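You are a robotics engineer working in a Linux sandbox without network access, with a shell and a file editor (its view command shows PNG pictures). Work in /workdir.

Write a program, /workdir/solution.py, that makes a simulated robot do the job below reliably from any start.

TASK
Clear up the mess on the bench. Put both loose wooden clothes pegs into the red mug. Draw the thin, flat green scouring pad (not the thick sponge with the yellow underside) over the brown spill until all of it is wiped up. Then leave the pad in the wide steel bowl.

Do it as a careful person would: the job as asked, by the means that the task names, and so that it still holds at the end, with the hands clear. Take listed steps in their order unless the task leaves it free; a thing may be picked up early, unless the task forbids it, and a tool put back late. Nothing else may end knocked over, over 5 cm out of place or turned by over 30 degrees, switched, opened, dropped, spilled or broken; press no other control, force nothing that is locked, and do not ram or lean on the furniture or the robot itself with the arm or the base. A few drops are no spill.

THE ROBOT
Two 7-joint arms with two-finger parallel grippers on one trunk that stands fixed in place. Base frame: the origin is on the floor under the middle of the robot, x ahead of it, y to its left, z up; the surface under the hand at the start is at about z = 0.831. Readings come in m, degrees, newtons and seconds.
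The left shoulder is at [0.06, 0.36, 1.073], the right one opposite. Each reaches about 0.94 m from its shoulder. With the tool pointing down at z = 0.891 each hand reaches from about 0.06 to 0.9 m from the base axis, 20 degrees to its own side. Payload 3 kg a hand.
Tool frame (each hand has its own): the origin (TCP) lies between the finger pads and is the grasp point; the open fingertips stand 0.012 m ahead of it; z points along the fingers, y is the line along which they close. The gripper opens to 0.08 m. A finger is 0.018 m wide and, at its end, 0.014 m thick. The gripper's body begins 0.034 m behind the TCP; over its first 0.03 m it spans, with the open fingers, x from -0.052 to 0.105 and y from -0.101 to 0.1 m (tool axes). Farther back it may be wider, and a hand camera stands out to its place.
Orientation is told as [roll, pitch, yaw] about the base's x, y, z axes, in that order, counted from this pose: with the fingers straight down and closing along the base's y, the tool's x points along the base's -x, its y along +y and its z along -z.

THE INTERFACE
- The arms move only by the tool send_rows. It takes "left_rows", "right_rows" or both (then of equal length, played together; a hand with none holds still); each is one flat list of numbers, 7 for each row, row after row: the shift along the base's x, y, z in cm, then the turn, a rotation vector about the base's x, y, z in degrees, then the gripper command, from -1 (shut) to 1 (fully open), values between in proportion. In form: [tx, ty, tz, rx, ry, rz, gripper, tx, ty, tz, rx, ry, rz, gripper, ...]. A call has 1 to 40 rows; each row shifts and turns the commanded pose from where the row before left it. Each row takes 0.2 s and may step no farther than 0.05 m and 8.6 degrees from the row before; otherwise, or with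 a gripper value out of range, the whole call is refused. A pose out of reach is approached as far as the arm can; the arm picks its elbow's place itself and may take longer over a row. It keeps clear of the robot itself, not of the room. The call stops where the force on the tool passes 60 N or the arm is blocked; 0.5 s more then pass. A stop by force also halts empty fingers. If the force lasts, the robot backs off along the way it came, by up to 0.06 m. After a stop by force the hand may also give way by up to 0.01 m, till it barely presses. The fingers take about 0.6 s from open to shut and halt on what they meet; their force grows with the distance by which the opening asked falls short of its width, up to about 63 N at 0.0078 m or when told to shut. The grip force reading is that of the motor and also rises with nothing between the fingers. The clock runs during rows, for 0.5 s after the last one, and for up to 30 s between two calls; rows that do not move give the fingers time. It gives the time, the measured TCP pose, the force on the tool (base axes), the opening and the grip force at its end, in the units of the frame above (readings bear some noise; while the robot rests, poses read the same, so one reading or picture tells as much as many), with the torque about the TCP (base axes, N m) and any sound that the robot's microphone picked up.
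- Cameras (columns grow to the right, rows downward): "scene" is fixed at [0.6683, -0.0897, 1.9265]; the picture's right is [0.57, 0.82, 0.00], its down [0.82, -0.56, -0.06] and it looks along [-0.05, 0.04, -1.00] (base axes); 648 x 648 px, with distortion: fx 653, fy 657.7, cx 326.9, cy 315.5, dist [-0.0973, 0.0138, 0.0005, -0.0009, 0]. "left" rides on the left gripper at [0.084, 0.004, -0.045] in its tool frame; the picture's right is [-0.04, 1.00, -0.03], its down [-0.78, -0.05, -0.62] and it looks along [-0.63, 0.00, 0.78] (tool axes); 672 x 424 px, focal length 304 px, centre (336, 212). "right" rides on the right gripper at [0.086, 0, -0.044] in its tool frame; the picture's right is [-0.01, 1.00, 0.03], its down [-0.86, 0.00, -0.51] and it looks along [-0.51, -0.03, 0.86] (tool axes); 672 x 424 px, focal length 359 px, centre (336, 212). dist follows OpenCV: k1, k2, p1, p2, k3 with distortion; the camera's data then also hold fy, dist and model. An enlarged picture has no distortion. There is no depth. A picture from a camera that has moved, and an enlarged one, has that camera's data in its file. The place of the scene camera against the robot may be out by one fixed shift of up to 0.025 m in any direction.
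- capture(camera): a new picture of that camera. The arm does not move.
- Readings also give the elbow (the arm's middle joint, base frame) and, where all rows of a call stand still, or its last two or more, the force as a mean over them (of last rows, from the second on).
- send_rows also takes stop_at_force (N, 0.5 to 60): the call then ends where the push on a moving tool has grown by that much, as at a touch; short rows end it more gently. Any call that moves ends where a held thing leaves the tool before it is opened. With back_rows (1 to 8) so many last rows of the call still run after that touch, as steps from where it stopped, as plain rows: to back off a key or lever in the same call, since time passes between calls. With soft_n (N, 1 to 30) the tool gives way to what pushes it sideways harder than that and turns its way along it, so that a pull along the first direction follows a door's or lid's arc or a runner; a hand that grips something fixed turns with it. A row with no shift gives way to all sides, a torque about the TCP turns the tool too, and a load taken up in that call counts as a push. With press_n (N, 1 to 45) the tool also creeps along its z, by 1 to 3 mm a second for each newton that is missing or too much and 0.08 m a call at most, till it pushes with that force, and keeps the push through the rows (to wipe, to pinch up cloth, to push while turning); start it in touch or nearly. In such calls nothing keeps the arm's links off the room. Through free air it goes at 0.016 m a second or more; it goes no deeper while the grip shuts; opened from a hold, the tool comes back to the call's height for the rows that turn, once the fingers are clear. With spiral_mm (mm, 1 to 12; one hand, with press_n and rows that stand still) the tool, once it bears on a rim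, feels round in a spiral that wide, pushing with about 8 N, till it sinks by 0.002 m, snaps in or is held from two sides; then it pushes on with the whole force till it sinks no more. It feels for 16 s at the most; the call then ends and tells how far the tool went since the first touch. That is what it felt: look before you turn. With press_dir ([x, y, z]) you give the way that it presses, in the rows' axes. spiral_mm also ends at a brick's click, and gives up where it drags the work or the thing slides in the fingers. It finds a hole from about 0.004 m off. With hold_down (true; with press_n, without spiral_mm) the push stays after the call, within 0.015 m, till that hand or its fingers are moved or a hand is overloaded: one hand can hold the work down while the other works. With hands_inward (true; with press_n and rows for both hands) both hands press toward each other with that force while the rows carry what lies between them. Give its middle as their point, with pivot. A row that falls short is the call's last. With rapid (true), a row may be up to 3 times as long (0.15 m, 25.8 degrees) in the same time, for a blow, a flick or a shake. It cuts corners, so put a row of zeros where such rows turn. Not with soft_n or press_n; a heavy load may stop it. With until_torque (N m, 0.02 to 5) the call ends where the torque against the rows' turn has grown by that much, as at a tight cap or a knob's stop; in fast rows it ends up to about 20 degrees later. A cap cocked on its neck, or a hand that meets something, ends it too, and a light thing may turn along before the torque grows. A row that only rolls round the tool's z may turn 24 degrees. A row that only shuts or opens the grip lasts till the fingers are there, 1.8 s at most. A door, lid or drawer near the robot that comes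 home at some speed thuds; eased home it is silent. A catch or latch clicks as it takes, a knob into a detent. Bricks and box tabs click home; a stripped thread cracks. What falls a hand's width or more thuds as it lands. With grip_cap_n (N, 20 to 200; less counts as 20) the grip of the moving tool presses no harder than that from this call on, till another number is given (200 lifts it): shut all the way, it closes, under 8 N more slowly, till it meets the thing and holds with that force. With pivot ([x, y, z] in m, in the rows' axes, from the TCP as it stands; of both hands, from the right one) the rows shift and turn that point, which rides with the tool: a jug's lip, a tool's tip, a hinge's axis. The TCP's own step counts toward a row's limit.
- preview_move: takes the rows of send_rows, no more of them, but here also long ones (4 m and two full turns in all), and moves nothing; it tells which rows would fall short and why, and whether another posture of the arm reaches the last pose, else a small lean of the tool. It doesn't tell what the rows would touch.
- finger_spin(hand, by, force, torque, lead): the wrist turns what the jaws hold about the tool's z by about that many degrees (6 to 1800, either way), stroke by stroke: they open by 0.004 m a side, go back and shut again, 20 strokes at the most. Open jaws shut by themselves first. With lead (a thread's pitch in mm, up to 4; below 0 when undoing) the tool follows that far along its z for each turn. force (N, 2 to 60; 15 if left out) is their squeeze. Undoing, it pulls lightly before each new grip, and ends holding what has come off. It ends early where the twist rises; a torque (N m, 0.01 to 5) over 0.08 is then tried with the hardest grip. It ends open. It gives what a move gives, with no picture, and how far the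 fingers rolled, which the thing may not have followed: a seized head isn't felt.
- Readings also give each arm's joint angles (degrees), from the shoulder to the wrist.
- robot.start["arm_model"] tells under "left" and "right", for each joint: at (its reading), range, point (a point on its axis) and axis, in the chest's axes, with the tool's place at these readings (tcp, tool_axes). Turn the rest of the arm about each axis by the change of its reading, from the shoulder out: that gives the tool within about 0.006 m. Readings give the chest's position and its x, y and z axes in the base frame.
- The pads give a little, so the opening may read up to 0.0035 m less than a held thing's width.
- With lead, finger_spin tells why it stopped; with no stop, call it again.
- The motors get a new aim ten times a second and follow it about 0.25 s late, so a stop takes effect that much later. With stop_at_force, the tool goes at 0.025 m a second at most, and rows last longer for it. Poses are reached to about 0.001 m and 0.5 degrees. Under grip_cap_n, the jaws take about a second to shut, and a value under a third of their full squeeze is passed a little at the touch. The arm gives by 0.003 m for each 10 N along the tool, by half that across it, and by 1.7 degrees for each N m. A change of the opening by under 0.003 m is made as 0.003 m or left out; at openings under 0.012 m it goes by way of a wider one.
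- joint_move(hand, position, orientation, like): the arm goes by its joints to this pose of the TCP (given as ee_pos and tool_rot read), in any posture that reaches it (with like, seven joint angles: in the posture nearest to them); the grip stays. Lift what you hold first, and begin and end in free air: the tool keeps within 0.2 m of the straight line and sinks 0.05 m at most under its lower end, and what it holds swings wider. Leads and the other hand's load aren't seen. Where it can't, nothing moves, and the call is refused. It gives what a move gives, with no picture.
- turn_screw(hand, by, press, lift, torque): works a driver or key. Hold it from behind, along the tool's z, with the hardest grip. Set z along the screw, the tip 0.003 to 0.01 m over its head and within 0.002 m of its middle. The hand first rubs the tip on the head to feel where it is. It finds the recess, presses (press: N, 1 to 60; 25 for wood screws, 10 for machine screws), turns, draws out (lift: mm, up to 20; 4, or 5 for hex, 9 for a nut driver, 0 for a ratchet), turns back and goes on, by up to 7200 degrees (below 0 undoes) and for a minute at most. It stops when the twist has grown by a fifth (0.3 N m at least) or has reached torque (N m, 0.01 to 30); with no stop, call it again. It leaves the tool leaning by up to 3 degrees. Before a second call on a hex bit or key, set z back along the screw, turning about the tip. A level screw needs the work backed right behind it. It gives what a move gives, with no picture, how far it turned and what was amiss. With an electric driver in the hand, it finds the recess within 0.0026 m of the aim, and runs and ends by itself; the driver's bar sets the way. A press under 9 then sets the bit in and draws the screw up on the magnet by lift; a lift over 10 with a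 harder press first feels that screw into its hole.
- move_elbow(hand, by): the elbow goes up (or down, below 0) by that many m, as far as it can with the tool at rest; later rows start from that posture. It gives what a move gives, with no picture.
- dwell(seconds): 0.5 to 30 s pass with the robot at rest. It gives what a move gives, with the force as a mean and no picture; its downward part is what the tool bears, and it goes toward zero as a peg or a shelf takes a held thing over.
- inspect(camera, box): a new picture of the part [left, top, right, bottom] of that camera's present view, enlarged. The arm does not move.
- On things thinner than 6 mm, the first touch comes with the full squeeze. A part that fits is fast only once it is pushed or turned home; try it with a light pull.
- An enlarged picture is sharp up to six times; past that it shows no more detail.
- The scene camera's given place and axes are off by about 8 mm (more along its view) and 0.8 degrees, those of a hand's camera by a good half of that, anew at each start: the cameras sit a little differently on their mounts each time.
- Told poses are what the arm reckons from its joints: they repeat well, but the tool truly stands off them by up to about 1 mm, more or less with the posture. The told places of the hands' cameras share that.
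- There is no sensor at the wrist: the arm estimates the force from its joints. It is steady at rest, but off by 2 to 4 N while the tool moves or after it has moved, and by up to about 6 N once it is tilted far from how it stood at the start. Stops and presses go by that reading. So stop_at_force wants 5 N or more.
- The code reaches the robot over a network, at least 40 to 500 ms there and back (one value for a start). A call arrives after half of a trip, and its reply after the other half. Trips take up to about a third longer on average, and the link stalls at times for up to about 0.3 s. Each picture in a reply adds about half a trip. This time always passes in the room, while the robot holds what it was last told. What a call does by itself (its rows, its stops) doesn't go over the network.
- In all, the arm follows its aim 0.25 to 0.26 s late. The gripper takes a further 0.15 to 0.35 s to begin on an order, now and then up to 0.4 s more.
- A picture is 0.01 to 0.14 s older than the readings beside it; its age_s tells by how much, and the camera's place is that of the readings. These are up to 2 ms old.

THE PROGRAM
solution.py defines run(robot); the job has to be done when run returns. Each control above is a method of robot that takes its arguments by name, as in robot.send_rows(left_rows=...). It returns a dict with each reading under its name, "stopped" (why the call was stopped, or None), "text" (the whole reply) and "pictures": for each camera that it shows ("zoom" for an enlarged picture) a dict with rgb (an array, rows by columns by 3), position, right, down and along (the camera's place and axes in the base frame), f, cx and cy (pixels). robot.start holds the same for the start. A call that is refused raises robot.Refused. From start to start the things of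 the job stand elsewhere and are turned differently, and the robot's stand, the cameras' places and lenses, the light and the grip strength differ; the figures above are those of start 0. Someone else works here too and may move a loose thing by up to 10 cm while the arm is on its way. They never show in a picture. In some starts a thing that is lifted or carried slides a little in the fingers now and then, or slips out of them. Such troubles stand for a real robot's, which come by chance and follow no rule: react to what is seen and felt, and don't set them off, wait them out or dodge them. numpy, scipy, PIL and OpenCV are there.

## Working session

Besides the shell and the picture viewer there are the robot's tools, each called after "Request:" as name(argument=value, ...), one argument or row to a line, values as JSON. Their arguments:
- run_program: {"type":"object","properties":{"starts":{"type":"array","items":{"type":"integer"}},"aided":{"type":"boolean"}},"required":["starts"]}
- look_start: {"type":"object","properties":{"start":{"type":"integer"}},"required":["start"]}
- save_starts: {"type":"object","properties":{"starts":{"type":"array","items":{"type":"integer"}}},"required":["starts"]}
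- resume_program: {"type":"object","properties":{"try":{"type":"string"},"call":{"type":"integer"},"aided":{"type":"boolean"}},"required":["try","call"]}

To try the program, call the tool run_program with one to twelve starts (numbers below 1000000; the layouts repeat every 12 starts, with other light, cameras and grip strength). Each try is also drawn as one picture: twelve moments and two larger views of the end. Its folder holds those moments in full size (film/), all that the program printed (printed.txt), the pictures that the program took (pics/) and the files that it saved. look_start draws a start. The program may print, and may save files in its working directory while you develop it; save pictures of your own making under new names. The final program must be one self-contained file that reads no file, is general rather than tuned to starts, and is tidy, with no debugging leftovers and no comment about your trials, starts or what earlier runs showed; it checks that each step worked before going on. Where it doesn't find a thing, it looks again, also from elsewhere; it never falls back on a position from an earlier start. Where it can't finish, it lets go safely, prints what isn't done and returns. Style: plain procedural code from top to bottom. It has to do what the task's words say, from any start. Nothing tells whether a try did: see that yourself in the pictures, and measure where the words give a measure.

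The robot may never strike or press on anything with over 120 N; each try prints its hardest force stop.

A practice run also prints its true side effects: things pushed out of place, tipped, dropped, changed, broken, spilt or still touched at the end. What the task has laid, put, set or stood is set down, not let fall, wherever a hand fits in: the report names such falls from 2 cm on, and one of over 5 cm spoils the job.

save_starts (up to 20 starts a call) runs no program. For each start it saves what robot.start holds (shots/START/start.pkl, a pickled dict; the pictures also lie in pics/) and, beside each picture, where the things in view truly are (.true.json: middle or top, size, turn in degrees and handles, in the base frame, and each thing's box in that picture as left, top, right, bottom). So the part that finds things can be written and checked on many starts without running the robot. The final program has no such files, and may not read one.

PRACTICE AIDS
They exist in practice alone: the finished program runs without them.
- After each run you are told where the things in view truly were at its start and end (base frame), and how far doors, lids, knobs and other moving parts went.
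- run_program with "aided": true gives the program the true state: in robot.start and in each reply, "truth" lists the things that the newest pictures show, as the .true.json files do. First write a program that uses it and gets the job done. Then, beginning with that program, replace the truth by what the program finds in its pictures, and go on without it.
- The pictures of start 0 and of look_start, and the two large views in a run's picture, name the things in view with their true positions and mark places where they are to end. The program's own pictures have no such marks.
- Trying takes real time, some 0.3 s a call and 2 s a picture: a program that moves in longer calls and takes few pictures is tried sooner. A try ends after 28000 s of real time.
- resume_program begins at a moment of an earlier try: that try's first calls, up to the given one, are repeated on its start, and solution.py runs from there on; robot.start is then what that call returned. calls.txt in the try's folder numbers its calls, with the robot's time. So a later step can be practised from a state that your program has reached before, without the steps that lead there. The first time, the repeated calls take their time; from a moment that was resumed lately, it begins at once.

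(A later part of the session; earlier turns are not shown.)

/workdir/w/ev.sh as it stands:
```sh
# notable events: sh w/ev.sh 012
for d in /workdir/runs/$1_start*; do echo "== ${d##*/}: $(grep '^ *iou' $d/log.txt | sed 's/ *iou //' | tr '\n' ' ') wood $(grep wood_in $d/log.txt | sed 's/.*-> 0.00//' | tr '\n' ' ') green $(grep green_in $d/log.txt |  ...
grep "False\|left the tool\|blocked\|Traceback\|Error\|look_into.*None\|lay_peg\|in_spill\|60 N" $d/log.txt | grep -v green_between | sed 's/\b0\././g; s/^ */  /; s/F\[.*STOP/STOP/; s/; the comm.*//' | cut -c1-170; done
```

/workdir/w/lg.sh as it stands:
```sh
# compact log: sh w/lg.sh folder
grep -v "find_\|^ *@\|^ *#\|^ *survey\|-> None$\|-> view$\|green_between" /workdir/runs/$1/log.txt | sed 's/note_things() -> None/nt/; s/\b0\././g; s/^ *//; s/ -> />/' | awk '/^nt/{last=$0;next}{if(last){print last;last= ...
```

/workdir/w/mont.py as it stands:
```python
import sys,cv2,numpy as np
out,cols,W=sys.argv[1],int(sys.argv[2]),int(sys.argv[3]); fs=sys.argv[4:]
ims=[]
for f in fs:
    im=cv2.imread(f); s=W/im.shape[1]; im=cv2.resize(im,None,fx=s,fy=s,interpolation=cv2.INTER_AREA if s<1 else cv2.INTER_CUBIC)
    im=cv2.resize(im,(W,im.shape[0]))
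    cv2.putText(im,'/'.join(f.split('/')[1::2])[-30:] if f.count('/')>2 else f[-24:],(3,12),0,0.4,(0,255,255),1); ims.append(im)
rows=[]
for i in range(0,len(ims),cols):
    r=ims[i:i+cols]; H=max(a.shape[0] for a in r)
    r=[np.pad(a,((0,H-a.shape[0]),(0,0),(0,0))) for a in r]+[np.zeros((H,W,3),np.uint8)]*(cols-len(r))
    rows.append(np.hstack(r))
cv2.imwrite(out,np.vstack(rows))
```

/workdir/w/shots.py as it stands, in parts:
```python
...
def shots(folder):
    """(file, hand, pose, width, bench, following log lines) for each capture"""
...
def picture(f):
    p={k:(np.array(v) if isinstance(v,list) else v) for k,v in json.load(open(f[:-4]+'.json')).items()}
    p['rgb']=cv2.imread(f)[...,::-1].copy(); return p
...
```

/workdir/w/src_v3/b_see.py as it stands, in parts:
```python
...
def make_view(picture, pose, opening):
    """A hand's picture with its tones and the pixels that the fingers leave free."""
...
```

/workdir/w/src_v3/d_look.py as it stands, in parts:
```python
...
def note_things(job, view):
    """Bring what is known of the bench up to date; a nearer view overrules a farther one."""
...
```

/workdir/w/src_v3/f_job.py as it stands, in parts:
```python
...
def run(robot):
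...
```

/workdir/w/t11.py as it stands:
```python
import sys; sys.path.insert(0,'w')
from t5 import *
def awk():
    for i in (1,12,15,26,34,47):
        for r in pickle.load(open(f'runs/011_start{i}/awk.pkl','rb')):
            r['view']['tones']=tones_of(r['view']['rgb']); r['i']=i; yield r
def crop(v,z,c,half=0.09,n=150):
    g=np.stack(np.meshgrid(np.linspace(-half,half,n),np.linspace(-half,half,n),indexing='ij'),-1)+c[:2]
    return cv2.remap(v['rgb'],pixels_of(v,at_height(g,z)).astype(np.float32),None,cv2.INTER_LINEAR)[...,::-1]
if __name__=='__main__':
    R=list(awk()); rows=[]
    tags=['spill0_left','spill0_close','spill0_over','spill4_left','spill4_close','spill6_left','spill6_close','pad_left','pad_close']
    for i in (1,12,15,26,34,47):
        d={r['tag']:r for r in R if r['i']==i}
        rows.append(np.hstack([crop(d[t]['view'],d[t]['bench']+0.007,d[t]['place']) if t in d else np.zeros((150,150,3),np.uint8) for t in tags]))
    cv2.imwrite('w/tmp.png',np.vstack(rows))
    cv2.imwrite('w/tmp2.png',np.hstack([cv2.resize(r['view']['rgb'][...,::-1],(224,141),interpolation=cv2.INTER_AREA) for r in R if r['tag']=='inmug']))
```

Request:
run_program(
  starts=[60,61,62,63,64,65,66,67,68,69,70,71],
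)

```text
start 60: the program ran to its end; ended at 236 s after 95 calls; force stops 0; side effects: none; picture: runs/012_start60/film.png
truly, at the start (base frame, m): clothes peg middle [0.747, 0.051, 0.836], turned -52.0 degrees; bath mug middle [0.622, 0.251, 0.89], turned -62.0 degrees; clothes peg middle [0.523, -0.107, 0.836], turned 70.0 degrees; scouring pad middle [0.678, -0.107, 0.836]; steel bowl middle [0.723, -0.365, 0.877], turned -180.0 degrees; peg jaw middle [0.519, -0.101, 0.836], turned to -0.0 degrees (shut 0.0, open 14.0)
truly, at the end (base frame, m): bath mug middle [0.622, 0.251, 0.89], turned -62.0 degrees; clothes peg middle [0.618, 0.239, 0.843], turned 64.0 degrees; scouring pad middle [0.721, -0.376, 0.875]; steel bowl middle [0.723, -0.365, 0.877], turned -180.0 degrees
truly, parts that move: peg jaw turns from 0 (shut) to 14 (open) degrees: -0 at the start, -0 to -0 on the way, -0 at the end; peg jaw turns from 0 (shut) to 14 (open) degrees: -0 at the start, -0 to -0 on the way, -0 at the end; peg jaw turns from 0 (shut) to 14 (open) degrees: -0 at the start, -0 to -0 on the way, -0 at the end; right bench cupboard door turns from 0 (shut) to 108 (open) degrees: 0 at the start, 0 to 0 on the way, 0 at the end; top bench chest drawer slides from 0 (shut) to 535 (open) mm: -0 at the start, -0 to -0 on the way, -0 at the end; peg jaw turns from 0 (shut) to 14 (open) degrees: -0 at the start, -0 to -0 on the way, -0 at the end; peg jaw turns from 0 (shut) to 14 (open) degrees: -0 at the start, -0 to -0 on the way, -0 at the end; peg jaw turns from 0 (shut) to 14 (open) degrees: -0 at the start, -0 to -0 on the way, -0 at the end
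Done.

start 61: the program ran to its end; ended at 202 s after 98 calls; force stops 0; side effects: none; picture: runs/012_start61/film.png
truly, at the start (base frame, m): clothes peg middle [0.626, 0.069, 0.834], turned -157.0 degrees; bath mug middle [0.544, 0.214, 0.887], turned 64.0 degrees; clothes peg middle [0.532, -0.121, 0.834], turned -154.0 degrees; scouring pad middle [0.678, -0.025, 0.833]; steel bowl middle [0.701, -0.348, 0.875], turned 178.0 degrees; peg jaw middle [0.53, -0.128, 0.833], turned to -0.0 degrees (shut 0.0, open 14.0); peg jaw middle [0.624, 0.062, 0.833], turned to -0.0 degrees (shut 0.0, open 14.0)
truly, at the end (base frame, m): clothes peg middle [0.556, 0.227, 0.838], turned -140.0 degrees; bath mug middle [0.544, 0.215, 0.887], turned 64.0 degrees; clothes peg middle [0.548, 0.239, 0.838], turned -138.0 degrees; scouring pad middle [0.703, -0.34, 0.872]; steel bowl middle [0.701, -0.348, 0.875], turned 178.0 degrees
truly, parts that move: peg jaw turns from 0 (shut) to 14 (open) degrees: -0 at the start, -0 to -0 on the way, -0 at the end; peg jaw turns from 0 (shut) to 14 (open) degrees: -0 at the start, -0 to -0 on the way, -0 at the end; peg jaw turns from 0 (shut) to 14 (open) degrees: -0 at the start, -0 to -0 on the way, -0 at the end; top bench chest drawer slides from 0 (shut) to 535 (open) mm: -0 at the start, -0 to -0 on the way, -0 at the end; right bench cupboard door turns from 0 (shut) to 108 (open) degrees: 0 at the start, 0 to 0 on the way, 0 at the end; second bench chest drawer slides from 0 (shut) to 535 (open) mm: 0 at the start, 0 to 0 on the way, 0 at the end; peg jaw turns from 0 (shut) to 14 (open) degrees: -0 at the start, -0 to -0 on the way, -0 at the end; peg jaw turns from 0 (shut) to 14 (open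) degrees: -0 at the start, -0 to -0 on the way, -0 at the end
Done.

start 62: the program ran to its end; ended at 219 s after 107 calls; force stops 0; side effects: none; picture: runs/012_start62/film.png
truly, at the start (base frame, m): clothes peg middle [0.692, 0.088, 0.832], turned -1.0 degrees; bath mug middle [0.589, 0.301, 0.885], turned -95.0 degrees; clothes peg middle [0.535, -0.055, 0.832], turned 107.0 degrees; scouring pad middle [0.683, -0.071, 0.831]; steel bowl middle [0.754, -0.29, 0.873], turned -175.0 degrees; peg jaw middle [0.528, -0.052, 0.831], turned to -0.0 degrees (shut 0.0, open 14.0); soap box middle [0.653, -0.529, 0.838], turned -85.0 degrees; soap box lid middle [0.583, 0.513, 0.84], turned -173.0 degrees
truly, at the end (base frame, m): bath mug middle [0.589, 0.301, 0.885], turned -95.0 degrees; clothes peg middle [0.569, 0.274, 0.844], turned 111.0 degrees; scouring pad middle [0.754, -0.292, 0.87]; steel bowl middle [0.754, -0.29, 0.873], turned -175.0 degrees
truly, parts that move: peg jaw turns from 0 (shut) to 14 (open) degrees: -0 at the start, -0 to -0 on the way, -0 at the end; peg jaw turns from 0 (shut) to 14 (open) degrees: -0 at the start, -0 to -0 on the way, -0 at the end; peg jaw turns from 0 (shut) to 14 (open) degrees: -0 at the start, -0 to -0 on the way, -0 at the end; right bench cupboard door turns from 0 (shut) to 108 (open) degrees: 0 at the start, 0 to 0 on the way, 0 at the end; top bench chest drawer slides from 0 (shut) to 535 (open) mm: 0 at the start, 0 to 0 on the way, 0 at the end; peg jaw turns from 0 (shut) to 14 (open) degrees: -0 at the start, -0 to -0 on the way, -0 at the end; peg jaw turns from 0 (shut) to 14 (open) degrees: -0 at the start, -0 to -0 on the way, -0 at the end; peg jaw turns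 from 0 (shut) to 14 (open) degrees: -0 at the start, -0 to -0 on the way, -0 at the end
Done.

start 63: the program ran to its end; ended at 249 s after 119 calls; force stops 0; side effects: none; picture: runs/012_start63/film.png
truly, at the start (base frame, m): clothes peg middle [0.803, -0.113, 0.837], turned -24.0 degrees; bath mug middle [0.657, 0.23, 0.89], turned -154.0 degrees; clothes peg middle [0.599, 0.105, 0.837], turned -9.0 degrees; scouring pad middle [0.625, -0.089, 0.836]; steel bowl middle [0.711, -0.325, 0.878], turned 177.0 degrees; peg jaw middle [0.605, 0.11, 0.836], turned to -0.0 degrees (shut 0.0, open 14.0); peg jaw middle [0.81, -0.109, 0.836], turned to -0.0 degrees (shut 0.0, open 14.0); soap box middle [0.578, -0.548, 0.843], turned -93.0 degrees
truly, at the end (base frame, m): clothes peg middle [0.634, 0.221, 0.843], turned -22.0 degrees; bath mug middle [0.653, 0.231, 0.89], turned -154.0 degrees; clothes peg middle [0.628, 0.206, 0.84], turned -20.0 degrees; scouring pad middle [0.703, -0.319, 0.875]; steel bowl middle [0.711, -0.325, 0.878], turned 177.0 degrees
truly, parts that move: peg jaw turns from 0 (shut) to 14 (open) degrees: -0 at the start, -0 to -0 on the way, -0 at the end; peg jaw turns from 0 (shut) to 14 (open) degrees: -0 at the start, -0 to -0 on the way, -0 at the end; peg jaw turns from 0 (shut) to 14 (open) degrees: -0 at the start, -0 to -0 on the way, -0 at the end; top bench chest drawer slides from 0 (shut) to 535 (open) mm: -0 at the start, -0 to -0 on the way, -0 at the end; soap dispenser pump slides from 0 (shut) to 13 (open) mm: -0 at the start, -0 to -0 on the way, -0 at the end; peg jaw turns from 0 (shut) to 14 (open) degrees: 1 at the start, 1 to 1 on the way, 1 at the end; peg jaw turns from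 0 (shut) to 14 (open) degrees: 0.8 at the start, 0.8 to 0.8 on the way, 0.8 at the end; peg jaw turns from 0 (shut) to 14 (open) degrees: 0.8 at the start, 0.8 to 0.8 on the way, 0.8 at the end
Done.

start 64: the program ran to its end; ended at 350 s after 140 calls; force stops 1, the hardest at 98 N; side effects: none; picture: runs/012_start64/film.png
truly, at the start (base frame, m): clothes peg middle [0.925, 0.097, 0.843], turned -33.0 degrees; bath mug middle [0.644, 0.322, 0.896], turned 123.0 degrees; clothes peg middle [0.558, 0.167, 0.843], turned 65.0 degrees; scouring pad middle [0.625, -0.049, 0.842]; steel bowl middle [0.702, -0.286, 0.884], turned 175.0 degrees; peg jaw middle [0.555, 0.173, 0.842], turned to -0.0 degrees (shut 0.0, open 14.0); soap box middle [0.563, -0.506, 0.849], turned -95.0 degrees
truly, at the end (base frame, m): clothes peg middle [0.639, 0.343, 0.854], turned -50.0 degrees; bath mug middle [0.644, 0.322, 0.896], turned 123.0 degrees; clothes peg middle [0.617, 0.346, 0.85], turned 71.0 degrees; scouring pad middle [0.705, -0.286, 0.881]; steel bowl middle [0.702, -0.286, 0.884], turned 175.0 degrees
truly, parts that move: peg jaw turns from 0 (shut) to 14 (open) degrees: -0 at the start, -0 to -0 on the way, -0 at the end; peg jaw turns from 0 (shut) to 14 (open) degrees: -0 at the start, -0 to -0 on the way, -0 at the end; peg jaw turns from 0 (shut) to 14 (open) degrees: -0 at the start, -0 to -0 on the way, -0 at the end; right bench cupboard door turns from 0 (shut) to 108 (open) degrees: 0 at the start, 0 to 0 on the way, 0 at the end; top bench chest drawer slides from 0 (shut) to 535 (open) mm: -0 at the start, -0 to -0 on the way, -0 at the end; peg jaw turns from 0 (shut) to 14 (open) degrees: -0 at the start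, -0 to -0 on the way, -0 at the end; peg jaw turns from 0 (shut) to 14 (open) degrees: -0 at the start, -0 to -0 on the way, -0 at the end; peg jaw turns from 0 (shut) to 14 (open) degrees: -0 at the start, -0 to -0 on the way, -0 at the end
Done.

start 65: the program ran to its end; ended at 283 s after 126 calls; force stops 0; side effects: none; picture: runs/012_start65/film.png
truly, at the start (base frame, m): clothes peg middle [0.768, 0.051, 0.832], turned -6.0 degrees; bath mug middle [0.643, 0.266, 0.886], turned -68.0 degrees; clothes peg middle [0.822, -0.103, 0.832], turned -90.0 degrees; scouring pad middle [0.676, -0.007, 0.831]; steel bowl middle [0.792, -0.311, 0.873], turned -178.0 degrees; peg jaw middle [0.827, -0.108, 0.832], turned to -0.0 degrees (shut 0.0, open 14.0); soap box lid middle [0.649, 0.455, 0.841], turned -178.0 degrees
truly, at the end (base frame, m): bath mug middle [0.643, 0.265, 0.886], turned -68.0 degrees; clothes peg middle [0.659, 0.257, 0.835], turned -33.0 degrees; scouring pad middle [0.787, -0.313, 0.871]; steel bowl middle [0.792, -0.311, 0.873], turned -178.0 degrees
truly, parts that move: peg jaw turns from 0 (shut) to 14 (open) degrees: -0 at the start, -0 to -0 on the way, -0 at the end; peg jaw turns from 0 (shut) to 14 (open) degrees: -0 at the start, -0 to -0 on the way, -0 at the end; peg jaw turns from 0 (shut) to 14 (open) degrees: -0 at the start, -0 to -0 on the way, -0 at the end; top bench chest drawer slides from 0 (shut) to 535 (open) mm: -0 at the start, -0 to -0 on the way, -0 at the end; second bench chest drawer slides from 0 (shut) to 535 (open) mm: 0 at the start, 0 to 0 on the way, 0 at the end; right bench cupboard door turns from 0 (shut) to 108 (open) degrees: 0 at the start, 0 to 0 on the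 way, 0 at the end; peg jaw turns from 0 (shut) to 14 (open) degrees: -0 at the start, -0 to -0 on the way, -0 at the end; peg jaw turns from 0 (shut) to 14 (open) degrees: -0 at the start, -0 to -0 on the way, -0 at the end
Done.

start 66: the program ran to its end; ended at 1659 s after 608 calls; force stops 0; side effects: peg on the floor; peg was dropped, not set down; picture: runs/012_start66/film.png
truly, at the start (base frame, m): clothes peg middle [0.747, 0.011, 0.834], turned 82.0 degrees; bath mug middle [0.538, 0.234, 0.888], turned 24.0 degrees; clothes peg middle [0.556, 0.106, 0.834], turned 167.0 degrees; scouring pad middle [0.609, -0.02, 0.833]; steel bowl middle [0.716, -0.278, 0.875], turned -178.0 degrees; soap box lid middle [0.625, 0.511, 0.843], turned -161.0 degrees; peg jaw middle [0.55, 0.102, 0.834], turned to -0.0 degrees (shut 0.0, open 14.0); bar of soap middle [0.806, 0.31, 0.846], turned 180.0 degrees; bar of soap middle [0.812, 0.258, 0.846], turned -175.0 degrees; peg jaw middle [0.742, 0.016, 0.834], turned to -0.0 degrees (shut 0.0, open 14.0); soap saucer middle [0.809, 0.284, 0.836], turned -178.0 degrees; khaki wiping cloth middle [0.875, -0.295, 0.801], its own corners [[0.838, -0.215, 0.714], [0.863, -0.339, 0.703], [0.9, -0.384, 0.829], [0.901, -0.253, 0.829]], 18% lying open
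truly, at the end (base frame, m): clothes peg middle [0.563, 0.244, 0.837], turned 75.0 degrees; bath mug middle [0.538, 0.233, 0.888], turned 24.0 degrees; scouring pad middle [0.715, -0.276, 0.873]; steel bowl middle [0.716, -0.278, 0.875], turned -178.0 degrees
truly, parts that move: peg jaw turns from 0 (shut) to 14 (open) degrees: -0 at the start, -0 to -0 on the way, -0 at the end; peg jaw turns from 0 (shut) to 14 (open) degrees: -0 at the start, -0 to -0 on the way, -0 at the end; peg jaw turns from 0 (shut) to 14 (open) degrees: -0 at the start, -0 to -0 on the way, -0 at the end; top bench chest drawer slides from 0 (shut) to 535 (open) mm: -0 at the start, -0 to -0 on the way, -0 at the end; right bench cupboard door turns from 0 (shut) to 108 (open) degrees: 0 at the start, 0 to 0 on the way, 0 at the end; peg jaw turns from 0 (shut) to 14 (open) degrees: -0 at the start, -0 to -0 on the way, -0 at the end; peg jaw turns from 0 (shut) to 14 (open) degrees: -0 at the start, -0 to -0 on the way, -0 at the end; peg jaw turns from 0 (shut) to 14 (open) degrees: -0 at the start, -0 to -0 on the way, -0 at the end
Not done: the pegs are not both in the mug

start 67: the program ran to its end; ended at 253 s after 121 calls; force stops 0; side effects: none; picture: runs/012_start67/film.png
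truly, at the start (base frame, m): clothes peg middle [0.532, -0.044, 0.849], turned 99.0 degrees; bath mug middle [0.672, 0.217, 0.902], turned 103.0 degrees; clothes peg middle [0.567, 0.063, 0.849], turned -45.0 degrees; scouring pad middle [0.653, -0.073, 0.848]; steel bowl middle [0.701, -0.304, 0.89], turned 177.0 degrees; peg jaw middle [0.526, -0.04, 0.848], turned to -0.0 degrees (shut 0.0, open 14.0); bar of soap middle [0.837, 0.275, 0.86], turned 175.0 degrees; bar of soap middle [0.838, 0.223, 0.86], turned -180.0 degrees; peg jaw middle [0.575, 0.064, 0.848], turned to -0.0 degrees (shut 0.0, open 14.0); soap saucer middle [0.838, 0.249, 0.85], turned 177.0 degrees; soap box lid middle [0.615, 0.471, 0.857], turned 177.0 degrees; soap box middle [0.571, -0.528, 0.855], turned -93.0 degrees
truly, at the end (base frame, m): clothes peg middle [0.656, 0.234, 0.853], turned 114.0 degrees; bath mug middle [0.672, 0.217, 0.902], turned 103.0 degrees; clothes peg middle [0.678, 0.242, 0.853], turned -80.0 degrees; scouring pad middle [0.701, -0.303, 0.887]; steel bowl middle [0.701, -0.304, 0.89], turned 177.0 degrees
truly, parts that move: peg jaw turns from 0 (shut) to 14 (open) degrees: -0 at the start, -0 to -0 on the way, -0 at the end; peg jaw turns from 0 (shut) to 14 (open) degrees: -0 at the start, -0 to -0 on the way, -0 at the end; peg jaw turns from 0 (shut) to 14 (open) degrees: -0 at the start, -0 to -0 on the way, -0 at the end; top bench chest drawer slides from 0 (shut) to 535 (open) mm: -0 at the start, -0 to -0 on the way, -0 at the end; peg jaw turns from 0 (shut) to 14 (open) degrees: -0 at the start, -0 to -0 on the way, -0 at the end; right bench cupboard door turns from 0 (shut) to 108 (open) degrees: 0 at the start, 0 to 0 on the way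, 0 at the end; second bench chest drawer slides from 0 (shut) to 535 (open) mm: 0 at the start, 0 to 0 on the way, 0 at the end; peg jaw turns from 0 (shut) to 14 (open) degrees: -0 at the start, -0 to -0 on the way, -0 at the end
Done.

start 68: the program ran to its end; ended at 215 s after 93 calls; force stops 0; side effects: none; picture: runs/012_start68/film.png
truly, at the start (base frame, m): clothes peg middle [0.67, 0.106, 0.845], turned -37.0 degrees; bath mug middle [0.646, 0.267, 0.899], turned 99.0 degrees; clothes peg middle [0.51, 0.105, 0.845], turned 75.0 degrees; scouring pad middle [0.687, -0.077, 0.845]; steel bowl middle [0.716, -0.3, 0.886], turned -179.0 degrees; peg jaw middle [0.506, 0.111, 0.845], turned to -0.0 degrees (shut 0.0, open 14.0); peg jaw middle [0.677, 0.107, 0.845], turned to -0.0 degrees (shut 0.0, open 14.0)
truly, at the end (base frame, m): clothes peg middle [0.633, 0.287, 0.857], turned -52.0 degrees; bath mug middle [0.646, 0.268, 0.899], turned 99.0 degrees; clothes peg middle [0.65, 0.283, 0.849], turned 65.0 degrees; scouring pad middle [0.706, -0.295, 0.884]; steel bowl middle [0.716, -0.3, 0.886], turned -179.0 degrees
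truly, parts that move: peg jaw turns from 0 (shut) to 14 (open) degrees: -0 at the start, -0 to -0 on the way, -0 at the end; peg jaw turns from 0 (shut) to 14 (open) degrees: -0 at the start, -0 to -0 on the way, -0 at the end; top bench chest drawer slides from 0 (shut) to 535 (open) mm: -0 at the start, -0 to -0 on the way, -0 at the end; right bench cupboard door turns from 0 (shut) to 108 (open) degrees: 0 at the start, 0 to 0 on the way, 0 at the end; peg jaw turns from 0 (shut) to 14 (open) degrees: -0 at the start, -0 to -0 on the way, -0 at the end; peg jaw turns from 0 (shut) to 14 (open) degrees: -0 at the start, -0 to -0 on the way, -0 at the end; peg jaw turns from 0 (shut) to 14 (open) degrees: -0 at the start, -0 to -0 on the way, -0 at the end; peg jaw turns from 0 (shut) to 14 (open) degrees: -0 at the start, -0 to -0 on the way, -0 at the end
Done.

start 69: the program ran to its end; ended at 251 s after 107 calls; force stops 0; side effects: none; picture: runs/012_start69/film.png
truly, at the start (base frame, m): clothes peg middle [0.765, -0.018, 0.85], turned -128.0 degrees; bath mug middle [0.61, 0.154, 0.903], turned -72.0 degrees; clothes peg middle [0.828, 0.113, 0.85], turned 45.0 degrees; scouring pad middle [0.601, -0.017, 0.849]; steel bowl middle [0.701, -0.287, 0.891], turned 175.0 degrees; soap box lid middle [0.649, 0.491, 0.858], turned 175.0 degrees; bar of soap middle [0.862, 0.286, 0.861], turned 173.0 degrees; bar of soap middle [0.861, 0.234, 0.861], turned 178.0 degrees; soap saucer middle [0.861, 0.26, 0.851], turned 175.0 degrees
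truly, at the end (base frame, m): clothes peg middle [0.605, 0.142, 0.857], turned -125.0 degrees; bath mug middle [0.611, 0.154, 0.903], turned -72.0 degrees; clothes peg middle [0.624, 0.131, 0.853], turned 48.0 degrees; scouring pad middle [0.701, -0.287, 0.888]; steel bowl middle [0.701, -0.287, 0.891], turned 175.0 degrees
truly, parts that move: peg jaw turns from 0 (shut) to 14 (open) degrees: -0 at the start, -0 to -0 on the way, -0 at the end; top bench chest drawer slides from 0 (shut) to 535 (open) mm: -0 at the start, -0 to -0 on the way, -0 at the end; peg jaw turns from 0 (shut) to 14 (open) degrees: -0 at the start, -0 to -0 on the way, -0 at the end; second bench chest drawer slides from 0 (shut) to 535 (open) mm: 0 at the start, 0 to 0 on the way, 0 at the end; peg jaw turns from 0 (shut) to 14 (open) degrees: -0 at the start, -0 to -0 on the way, -0 at the end; peg jaw turns from 0 (shut) to 14 (open) degrees: -0 at the start, -0 to -0 on the way, -0 at the end; peg jaw turns from 0 (shut) to 14 (open) degrees: -0 at the start, -0 to -0 on the way, -0 at the end; peg jaw turns from 0 (shut) to 14 (open) degrees: -0 at the start, -0 to -0 on the way, -0 at the end
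Done.

start 70: the program ran to its end; ended at 199 s after 93 calls; force stops 0; side effects: none; picture: runs/012_start70/film.png
truly, at the start (base frame, m): clothes peg middle [0.639, 0.167, 0.836], turned -133.0 degrees; bath mug middle [0.6, 0.289, 0.889], turned -37.0 degrees; clothes peg middle [0.745, 0.143, 0.836], turned 84.0 degrees; scouring pad middle [0.642, -0.054, 0.835]; steel bowl middle [0.72, -0.288, 0.877], turned -178.0 degrees; soap box lid middle [0.581, 0.512, 0.845], turned 165.0 degrees; peg jaw middle [0.64, 0.16, 0.835], turned to -0.0 degrees (shut 0.0, open 14.0); bar of soap middle [0.804, 0.301, 0.847], turned -180.0 degrees; bar of soap middle [0.81, 0.249, 0.847], turned -175.0 degrees; soap saucer middle [0.807, 0.275, 0.837], turned -178.0 degrees; peg jaw middle [0.74, 0.148, 0.835], turned to -0.0 degrees (shut 0.0, open 14.0)
truly, at the end (base frame, m): clothes peg middle [0.613, 0.282, 0.846], turned -151.0 degrees; bath mug middle [0.6, 0.288, 0.889], turned -37.0 degrees; clothes peg middle [0.633, 0.273, 0.84], turned 81.0 degrees; scouring pad middle [0.721, -0.283, 0.874]; steel bowl middle [0.72, -0.288, 0.877], turned -178.0 degrees
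truly, parts that move: peg jaw turns from 0 (shut) to 14 (open) degrees: -0 at the start, -0 to -0 on the way, -0 at the end; peg jaw turns from 0 (shut) to 14 (open) degrees: -0 at the start, -0 to -0 on the way, -0 at the end; top bench chest drawer slides from 0 (shut) to 535 (open) mm: 0 at the start, 0 to 0 on the way, 0 at the end; peg jaw turns from 0 (shut) to 14 (open) degrees: -0 at the start, -0 to -0 on the way, -0 at the end; peg jaw turns from 0 (shut) to 14 (open) degrees: -0 at the start, -0 to -0 on the way, -0 at the end; peg jaw turns from 0 (shut) to 14 (open) degrees: -0 at the start, -0 to -0 on the way, -0 at the end; peg jaw turns from 0 (shut) to 14 (open) degrees: -0 at the start, -0 to -0 on the way, -0 at the end; peg jaw turns from 0 (shut) to 14 (open) degrees: -0 at the start, -0 to -0 on the way, -0 at the end
Done.

start 71: the program ran to its end; ended at 288 s after 119 calls; force stops 0; side effects: none; picture: runs/012_start71/film.png
truly, at the start (base frame, m): clothes peg middle [0.497, 0.19, 0.847], turned -161.0 degrees; bath mug middle [0.636, 0.254, 0.9], turned -175.0 degrees; clothes peg middle [0.524, 0.266, 0.847], turned -144.0 degrees; scouring pad middle [0.616, -0.031, 0.846]; steel bowl middle [0.727, -0.265, 0.888], turned -177.0 degrees; peg jaw middle [0.523, 0.259, 0.846], turned to -0.0 degrees (shut 0.0, open 14.0); peg jaw middle [0.495, 0.183, 0.846], turned to -0.0 degrees (shut 0.0, open 14.0); soap box lid middle [0.612, 0.483, 0.855], turned -121.0 degrees; bar of soap middle [0.804, 0.324, 0.858], turned -179.0 degrees; bar of soap middle [0.811, 0.273, 0.858], turned -174.0 degrees; soap saucer middle [0.808, 0.298, 0.848], turned -177.0 degrees
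truly, at the end (base frame, m): bath mug middle [0.634, 0.256, 0.9], turned -175.0 degrees; clothes peg middle [0.616, 0.25, 0.851], turned -155.0 degrees; scouring pad middle [0.728, -0.266, 0.885]; steel bowl middle [0.727, -0.265, 0.888], turned -177.0 degrees
truly, parts that move: peg jaw turns from 0 (shut) to 14 (open) degrees: -0 at the start, -0 to -0 on the way, -0 at the end; peg jaw turns from 0 (shut) to 14 (open) degrees: -0 at the start, -0 to -0 on the way, -0 at the end; right bench cupboard door turns from 0 (shut) to 108 (open) degrees: 0 at the start, 0 to 0 on the way, 0 at the end; top bench chest drawer slides from 0 (shut) to 535 (open) mm: -0 at the start, -0 to -0 on the way, -0 at the end; peg jaw turns from 0 (shut) to 14 (open) degrees: -0 at the start, -0 to -0 on the way, -0 at the end; peg jaw turns from 0 (shut) to 14 (open) degrees: -0 at the start, -0 to -0 on the way, -0 at the end; peg jaw turns from 0 (shut) to 14 (open) degrees: -0 at the start, -0 to -0 on the way, -0 at the end; peg jaw turns from 0 (shut) to 14 (open) degrees: -0 at the start, -0 to -0 on the way, -0 at the end
Done.
```

```bash
cd /workdir; cp -r src w/src_v3; sh w/ev.sh 012 | awk '/^==/{n=0} n++<9' | cut -c1-230
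```

```text
== 012_start60: mug 0.69 mug 0.70 pad 0.71 pad 0.78  wood 07 16  green 140  rest 0.0  costs gl0.4 gl0.0 gl0.4 gl0.2 dr0.8 dr0.7 gr0.2 gr0.0 
== 012_start61: mug 0.66 mug 0.68 pad 0.67 pad 0.79  wood 05 11  green 139  rest 0.0  costs gl0.1 gl0.0 gr0.5 gl1.3 gl1.0 dr0.5 dr0.5 gr0.0 gr0.0 
== 012_start62: mug 0.82 mug 0.64 pad 0.92 pad 0.73  wood 07 16  green 165  rest 0.0  costs gl0.0 gl0.0 gl0.1 gl0.0 gl0.2 gl0.0 dl1.7 dl1.1 gr0.4 gr0.1 
  grip_peg() -> False
== 012_start63: mug 0.76 mug 0.82 pad 0.97 pad 0.85  wood 07 14  green 140  rest 0.0  costs gl4.6 gl4.3 ml4.6 ml4.6 gl0.0 gl0.0 dr1.6 dr1.0 gr0.3 gr0.0 
== 012_start64: mug 0.69 mug 0.88 pad 0.96 pad 0.85  wood 07 13  green 140  rest 0.0  costs gl0.2 gl0.0 gl6.9 gl5.5 dl5.4 dl5.5 dl5.5 dl5.7 dl6.6 dl6.6 gl2.2 gl2.3 dl1.9 dl1.1 gr0.3 gr0.1 
  grip_peg() -> False
== 012_start65: mug 0.75 mug 0.67 pad 0.98 pad 0.77  wood 06 13  green 153  rest 0.0  costs gl0.0 gl0.0 gr6.9 dr7.4 gr4.7 gr4.6 gl2.1 gl2.1 dl7.2 dl6.3 gr0.4 gr0.1 
  lay_peg_down() -> None
== 012_start66: mug 0.83 pad 0.71 pad 0.78  wood 08 08  green 142  rest 0.0  costs gr1.0 gr0.8 gr2.7 gr2.4 gr1.9 gr3.2 dl4.3 gl4.8 dl5.9 gr6.4 dl7.6 gl1.4 dl8.8 gl9.3 dl10.4 gl11.0 dl12.0 gl11.6 dl0.9 dl1.0 gr0.2 gr0.0 
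  #44 r t=106.2 n=10 [.560 .102 .960] [.0, 25.9, -40.5] STOP stopped in row 4 (right hand): the held thing left the tool
  release_in_mug() -> False
  survey((pegs) 1) -> False
  find_pegs_in_spill(.8293 mask(60.2cm2 [.829 .024])) -> ([.796 .040 65])
  grip_peg() -> False
  survey((pegs) 1) -> False
  find_pegs_in_spill(.8293 mask(59.8cm2 [.829 .024])) -> ([.796 .041 63])
  grip_peg() -> False
== 012_start67: mug 0.84 mug 0.84 pad 0.94 pad 0.75  wood 03 09  green 140  rest 0.0  costs gl0.3 gl0.1 gl1.2 gl1.0 gl1.4 gl2.9 dl5.2 dl5.2 gl1.0 gl0.6 dr2.1 dr1.2 gr0.3 gr0.1 
  grip_peg() -> False
== 012_start68: mug 0.62 mug 0.88 pad 0.82 pad 0.76  wood 08 14  green 150  rest 0.0  costs gl0.3 gl0.1 gl0.3 gl0.2 dl1.2 dl1.1 gr0.2 gr0.1 
== 012_start69: mug 0.88 mug 0.89 pad 0.48 pad 0.65 pad 0.81  wood 06 11  green 145  rest 0.0  costs gr0.2 gr0.1 gl0.6 gl0.2 dr7.7 dr11.7 dr8.7 dr7.4 gr1.6 gr0.8 
== 012_start70: mug 0.91 mug 0.81 pad 0.69 pad 0.84  wood 07 15  green 147  rest 0.0  costs gl0.6 gl0.2 gl2.1 gl3.1 dl0.6 dl0.6 gr0.4 gr0.1 
== 012_start71: mug 0.84 mug 0.85 pad 0.94 pad 0.82  wood 07 14  green 142  rest 0.0  costs gl4.0 gl0.5 ml6.2 ml5.9 gl1.4 gl1.3 dl1.9 dl1.6 gr0.3 gr0.1 
```

```bash
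cd /workdir && cat > w/raw.sh <<'EOF'
# sh w/raw.sh folder from to
awk -v a=$2 -v b=$3 'match($0,/[#@][0-9]+ /){n=substr($0,RSTART+1,RLENGTH-2)+0} n>=a&&n<=b' /workdir/runs/$1/log.txt | grep -v "find_mug\|find_bowl\|find_pad" | sed 's/STOP stopped in row/STOP/; s/(\(left\|right\) hand): //; s/the force on the tool changed.*//; s/; the comm.*//; s/\b0\././g; s/note_things() -> None/nt/; s/^ *//; s/, / /g; s/stop_at_force/saf/; s/capture {.camera.: //' | cut -c1-210
EOF
sh w/raw.sh 012_start66 33 50; echo; grep -n "STOP" runs/012_start64/log.txt | grep -v "changed by" | cut -c1-330
```

```text
@33 'left'}
nt mug[.560 .242 204] bowlNone pad[.612 -.024 -28] mask(59.8cm2 [.829 .024]) pegs([.557 .102 -14])
@34 'right'}
nt mug[.560 .242 204] bowl[.720 -.280 .000] pad[.617 -.015 -28] mask(59.8cm2 [.829 .024]) pegs([.557 .102 -14])
survey((pegs) 1) -> True
plan_next_peg() -> <grip right c=2.76 o=.061 off=.000 turn=-27 [.557 .102 .843 .000 26 -41]>
#35 l t=83.8 n=9 [.360 .551 1.300] [-.3 -3.9 .0] F[-.2 -.1 1.7] w=.02 g=.0 j7=-19.2  
#36 r t=87.8 n=16 [.591 .072 1.010] [.4 26.0 -40.5] F[-1.8 -1.2 1.3] w=.0284 g=.0 j7=67.5  
@37 'right'}
nt mug[.560 .242 204] bowl[.720 -.280 .000] pad[.617 -.015 -28] mask(59.8cm2 [.829 .024]) pegs([.560 .103 -13])
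plan_next_peg() -> <grip right c=2.48 o=.061 off=.000 turn=-27 [.560 .103 .843 .000 26 -40]>
#38 r t=91.0 n=3 [.560 .103 1.008] [.0 25.7 -40.8] F[-1.8 -2.9 .4] w=.0604 g=.0 j7=70.7  
#39 r t=92.3 n=2 [.560 .103 .983] [-.2 26.3 -40.3] F[-2.0 -1.4 1.2] w=.0604 g=.2 j7=69.1  
#40 r t=98.3 n=25 [.560 .103 .863] [-.2 26.2 -40.3] F[-1.4 -.2 .8] w=.0604 g=.2 j7=64.7 ['saf'] 
#41 r t=101.0 n=11 [.560 .103 .844] [.0 25.8 -40.7] F[-1.5 -3.5 1.8] w=.0604 g=.1 j7=64.4 ['saf'] STOP 9 
lower(right [.560 .103 .843 .000 26 -40] .0100) -> .0007
#42 r t=102.0 n=1 [.560 .103 .845] [.0 25.8 -40.7] F[-1.3 -2.0 1.3] w=.0604 g=.1 j7=64.5  
#43 r t=104.5 n=1 [.560 .103 .845] [.0 25.8 -40.7] F[-1.3 -2.0 1.3] w=.0116 g=48.9 j7=64.5 ['grip_cap_n'] 
grip_peg() -> True
#44 r t=106.2 n=10 [.560 .102 .960] [.0 25.9 -40.5] F[-1.8 .1 2.1] w=.0 g=36.5 j7=68.3  STOP 4 the held thing left the tool
@45 'right'}
#46 r t=109.9 n=10 [.449 .269 1.157] [-.1 -.1 -37.9] F[-1.9 -1.4 .5] w=.0 g=36.6 j7=98.0  
@47 'right'}
look_into(right .0100) -> view
release_in_mug() -> False
#48 r t=112.9 n=6 [.564 .230 1.057] [-.1 .1 -37.8] F[.4 -.5 -.3] w=.0 g=36.2 j7=88.8  
@49 'right'}
look_into(right -.0080) -> view
wood_in_mug(.8293 [.562 .240 204]) -> .0008
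#50 r t=118.6 n=19 [.430 -.299 1.298] [.3 -4.1 .0] F[-1.4 -1.8 -2.0] w=.0 g=36.2 j7=16.3  

153:  #65 l t=164.0 n=6 [0.835 0.136 0.857] [0.2, -17.1, 7.7] F[0.7, -0.4, -1.3] w=0.0008 g=0.0 j7=38.8 ['press_n', 'press_dir'] STOP stopped in row 5 (left hand): the force on the tool passed its limit at 98 N (the readings are from after the stop); the commanded pose is now the measured one
```

View /workdir/runs/012_start64/film.png

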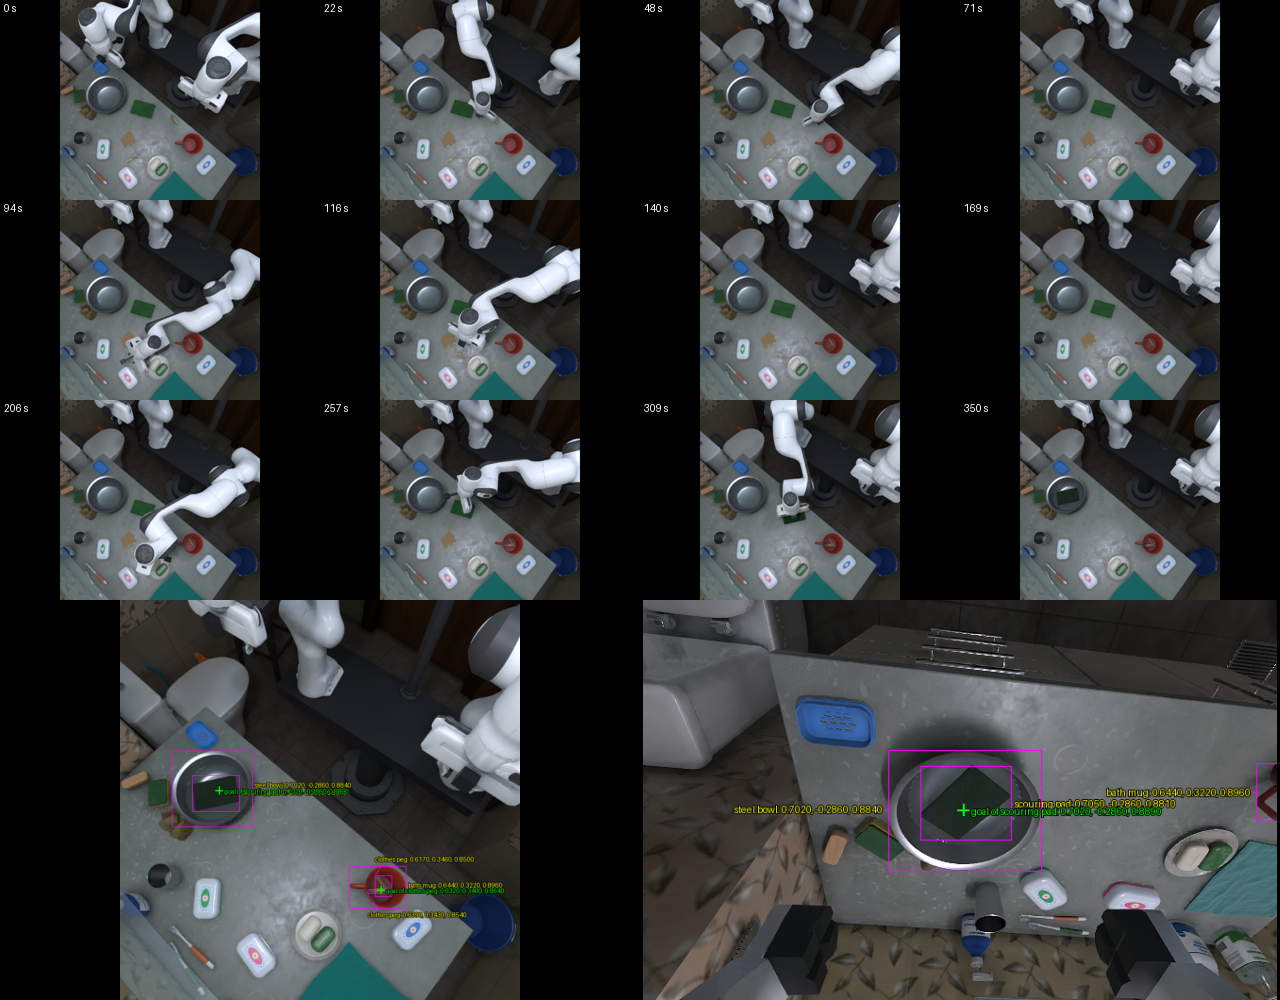

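```bash
cd /workdir && sh w/raw.sh 012_start64 36 72 | grep -v "^@\|^survey" | sed 's/nt mug.*pegs/pegs/' | cut -c1-170
```

```text
pegs([.929 .091 -33])
plan_next_peg() -> <grip left c=5.58 o=.049 off=-.018 turn=9 [.914 .101 .852 .000 37 -204]>
#37 l t=87.0 n=5 [.914 .101 1.018] [.3 37.0 156.0] F[.5 -.4 -1.3] w=.0498 g=.1 j7=-176.6  
#38 l t=88.2 n=2 [.913 .100 .991] [-.4 37.3 155.7] F[1.3 -.6 -.4] w=.0498 g=.1 j7=-175.3  
#39 l t=93.7 n=24 [.913 .101 .871] [.2 37.0 156.1] F[-.2 .4 -.3] w=.0498 g=.3 j7=-175.6 ['saf'] 
#40 l t=96.4 n=10 [.913 .101 .852] [.0 37.2 156.0] F[.2 .4 -.5] w=.0498 g=.1 j7=-175.8 ['saf'] STOP 9 
lower(left [.914 .101 .852 .000 37 -204] .0100) -> .0007
#41 l t=97.4 n=1 [.913 .101 .854] [.1 37.2 156.1] F[.1 .4 -.7] w=.0498 g=.0 j7=-175.8  
#42 l t=99.0 n=1 [.913 .101 .854] [.0 37.2 156.1] F[.2 .3 -.7] w=.0 g=33.8 j7=-175.8 ['grip_cap_n'] 
#43 l t=100.5 n=1 [.913 .101 .854] [.0 37.2 156.1] F[.2 .3 -.7] w=.0498 g=.1 j7=-175.8  
grip_peg() -> False
#44 l t=108.3 n=35 [.430 .298 1.308] [.0 -4.2 .4] F[.7 .4 -.9] w=.0498 g=.1 j7=4.4  
pegs([.868 .131 -67])
pegs([.868 .131 -67])
plan_next_peg() -> <drag left c=5.43 o=.000 off=.000 turn=75 [.868 .131 .861 .000 -17 8]>
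#47 l t=116.2 n=15 [.781 .121 1.019] [.2 -16.9 7.5] F[.8 .7 .5] w=.0498 g=.0 j7=39.4  
pegs([.870 .133 -69])
plan_next_peg() -> <drag left c=5.56 o=.000 off=.000 turn=75 [.870 .133 .861 .000 -17 6]>
#49 l t=122.4 n=4 [.870 .133 1.017] [.0 -17.4 6.2] F[.7 -.7 -.2] w=.0 g=32.1 j7=30.3  
#50 l t=123.6 n=2 [.870 .133 .992] [.1 -16.7 6.7] F[.6 -.8 .0] w=.0 g=30.5 j7=31.3  
#51 l t=128.9 n=23 [.871 .132 .880] [.1 -16.7 6.6] F[.8 -.5 -1.0] w=.0 g=31.1 j7=33.5 ['saf'] 
#52 l t=131.7 n=10 [.870 .132 .862] [.0 -17.3 6.1] F[.4 -.1 .6] w=.0 g=31.0 j7=33.6 ['saf'] STOP 10 
lower(left [.870 .133 .861 .000 -17 6] .0100) -> .0004
#53 l t=132.8 n=2 [.870 .132 .862] [-.2 -17.6 6.2] F[1.2 -.4 5.1] w=.0 g=30.5 j7=33.7 ['press_n' 'press_dir'] 
#54 l t=134.8 n=6 [.791 .133 .852] [-.1 -17.2 6.7] F[4.2 .2 4.4] w=.0 g=30.7 j7=42.7 ['press_n' 'press_dir'] 
drag() -> None
#55 l t=139.7 n=20 [.429 .299 1.303] [.3 -3.6 -.4] F[.2 -.7 .5] w=.0 g=30.9 j7=3.3  
pegs([.868 .136 -66])
pegs([.868 .136 -66])
plan_next_peg() -> <drag left c=5.52 o=.000 off=.000 turn=75 [.868 .136 .861 .000 -17 9]>
#58 l t=147.5 n=15 [.783 .122 1.018] [.0 -16.8 8.8] F[.3 .4 -.1] w=.0 g=30.8 j7=40.6  
pegs([.871 .137 -67])
plan_next_peg() -> <drag left c=5.75 o=.000 off=.000 turn=75 [.871 .137 .861 .000 -17 8]>
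#60 l t=152.0 n=4 [.872 .138 1.018] [.0 -17.0 7.7] F[-.2 -.9 -.4] w=.0 g=30.3 j7=30.7  
#61 l t=153.3 n=2 [.871 .137 .991] [.1 -17.2 7.7] F[.6 -.8 -1.1] w=.0 g=31.2 j7=32.0  
#62 l t=158.5 n=22 [.872 .137 .881] [-.2 -16.8 7.8] F[.9 -1.7 -.2] w=.0 g=31.2 j7=33.8 ['saf'] 
#63 l t=161.2 n=10 [.872 .137 .862] [-.2 -16.8 7.8] F[.2 -.9 -.1] w=.0 g=30.7 j7=33.8 ['saf'] STOP 9 
lower(left [.871 .137 .861 .000 -17 8] .0100) -> .0007
#64 l t=162.4 n=2 [.872 .137 .862] [-.4 -17.2 7.9] F[-.8 1.2 8.0] w=.0 g=30.8 j7=34.1 ['press_n' 'press_dir'] 
#65 l t=164.0 n=6 [.835 .136 .857] [.2 -17.1 7.7] F[.7 -.4 -1.3] w=.0008 g=.0 j7=38.8 ['press_n' 'press_dir'] STOP 5 the force on the tool passed its limit at 98 N (the r
drag() -> None
#66 l t=169.5 n=20 [.430 .301 1.308] [-.3 -3.9 .2] F[.5 -.5 -.3] w=.0 g=.0 j7=3.7  
pegs([.880 .157 -38])
pegs([.880 .157 -38])
plan_next_peg() -> <drag left c=6.67 o=.000 off=-.011 turn=60 [.872 .163 .861 .000 -17 22]>
#69 l t=177.7 n=16 [.801 .124 1.017] [-.1 -17.1 22.0] F[.9 -.4 -1.3] w=.0 g=.0 j7=54.2  
pegs([.882 .156 -41])
plan_next_peg() -> <drag left c=6.65 o=.000 off=-.011 turn=60 [.874 .163 .861 .000 -17 19]>
#71 l t=183.1 n=4 [.873 .164 1.019] [.2 -16.9 19.5] F[1.1 .1 -1.2] w=.0 g=.0 j7=41.9  
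#72 l t=184.2 n=2 [.873 .163 .992] [.2 -17.0 19.0] F[.8 -.3 -.6] w=.0 g=.0 j7=42.4  
```

```bash
cd /workdir && python - <<'EOF'
import sys; sys.path.insert(0,'w')
from shots import *
S=shots('runs/012_start66')
for k,s in enumerate(S[:16]): print(k,s['file'][-14:],s['pose'].round(2).tolist())
import subprocess
subprocess.run(['python','w/mont.py','w/tmp.png','3','440']+[S[k]['file'] for k in (10,11,12)])
EOF
```

```text
0 s/003_left.png [0.43, 0.3, 1.3, -0.3, -4.2, 0.1]
1 /005_right.png [0.43, -0.3, 1.3, 0.1, -4.0, 0.1]
2 s/014_left.png [0.43, 0.3, 1.3, 0.1, -4.0, 0.0]
3 /015_right.png [0.43, -0.3, 1.3, 0.1, -4.0, 0.1]
4 /018_right.png [0.74, -0.03, 1.01, -0.2, 0.0, 74.0]
5 /031_right.png [0.56, 0.23, 1.06, -0.2, 0.1, 83.0]
6 /037_right.png [0.56, 0.25, 0.92, 0.2, 0.4, 82.7]
7 /041_right.png [0.55, 0.24, 1.06, 0.0, 0.0, 82.7]
8 s/045_left.png [0.43, 0.3, 1.3, 0.0, -3.8, 0.1]
9 /046_right.png [0.43, -0.3, 1.3, -0.2, -4.2, -0.1]
10 /050_right.png [0.59, 0.07, 1.01, 0.4, 26.0, -40.5]
11 /061_right.png [0.56, 0.1, 0.96, 0.0, 25.9, -40.5]
12 /063_right.png [0.45, 0.27, 1.16, -0.1, -0.1, -37.9]
13 /066_right.png [0.56, 0.23, 1.06, -0.1, 0.1, -37.8]
14 s/070_left.png [0.43, 0.3, 1.3, 0.1, -4.0, 0.0]
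15 /071_right.png [0.43, -0.3, 1.3, 0.3, -4.1, 0.0]
```

View /workdir/w/tmp.png

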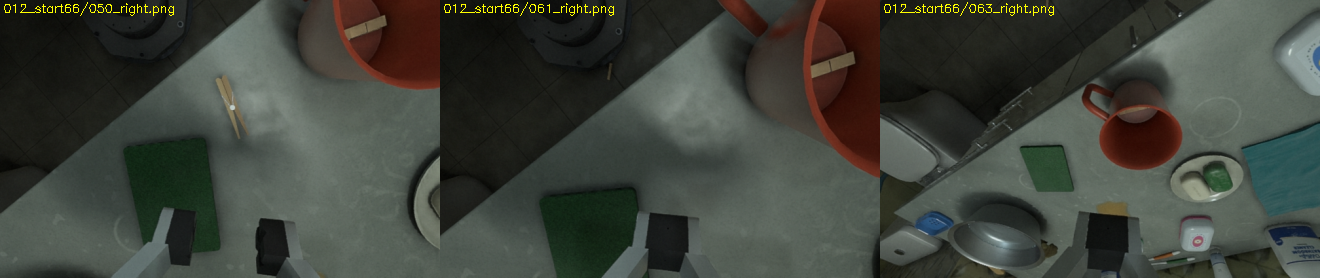

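```bash
cd /workdir && cat > w/t15.py <<'EOF'
import sys; sys.path.insert(0,'w')
from t11 import *
from shots import *
import re
p=picture('runs/012_start66/pics/061_right.png'); u,v=(610-440)*672/440,70*672/440
ray=p['along']+p['right']*(u-p['cx'])/p['f']+p['down']*(v-p['cy'])/p['f']; print('floor',p['position']-ray*p['position'][2]/ray[2])
T=[]
def add(s,fn):
    v=make_view(picture(s['file']),s['pose'],s['width']); im=np.clip(v['rgb'][...,::-1]*1.6,0,255).astype(np.uint8).copy()
    im[cv2.Canny(fn(v['tones']).astype(np.uint8)*255,50,100)>0]=(255,0,255); im[cv2.Canny(v['free']*255,50,100)>0]=(0,255,255)
    T.append(cv2.resize(im,(440,278),interpolation=cv2.INTER_AREA))
for st,k in ((69,0),(69,1),(61,0),(62,1)):
    add([s for s in shots(f'runs/012_start{st}') if 'iou pad' in s['log']][k],is_green)
add([s for s in shots('runs/012_start67') if 'wood_in' in s['log']][0],lambda t:(t[...,1]-0.3*t[...,0]>0.05)&(t[...,0]>0.05)&(t[...,0]<0.55))
add([s for s in shots('runs/012_start66') if 'in_spill' in s['log']][0],lambda t:t[...,0]>9)
cv2.imwrite('w/tmp.png',np.vstack([np.hstack(T[:3]),np.hstack(T[3:])]))
EOF
python w/t15.py; for s in 65 67 64; do sh w/lg.sh 012_start$s | awk '/clear_pegs/{exit}{print}' | grep -A3 "next_peg()><drag" | grep -v ^lower | sed 's/nt mug.*pegs/pegs/' | tail -4; done
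```

```text
floor [ 0.286 -0.023  0.   ]
plan_next_peg()><drag right c=7.43 o=.000 off=.000 turn=30 [.827 -.104 .851 .000 -17 -60]>
pegs([.809 -.099 84])
plan_next_peg()><grip right c=4.73 o=.054 off=.000 turn=18 [.809 -.099 .840 .000 -9 -78]>
pegs([.536 .150 -75])
plan_next_peg()><drag left c=5.24 o=.000 off=.000 turn=-90 [.536 .150 .866 .000 .000 15]>
pegs([.595 .049 -77])
plan_next_peg()><grip left c=1.05 o=.049 off=.000 turn=9 [.595 .049 .857 .000 9 -68]>
pegs([.882 .156 -41])
plan_next_peg()><drag left c=6.65 o=.000 off=-.011 turn=60 [.874 .163 .861 .000 -17 19]>
pegs([.832 .145 -69])
plan_next_peg()><grip left c=2.25 o=.046 off=-.009 turn=0 [.829 .154 .850 .000 .000 -69]>
```

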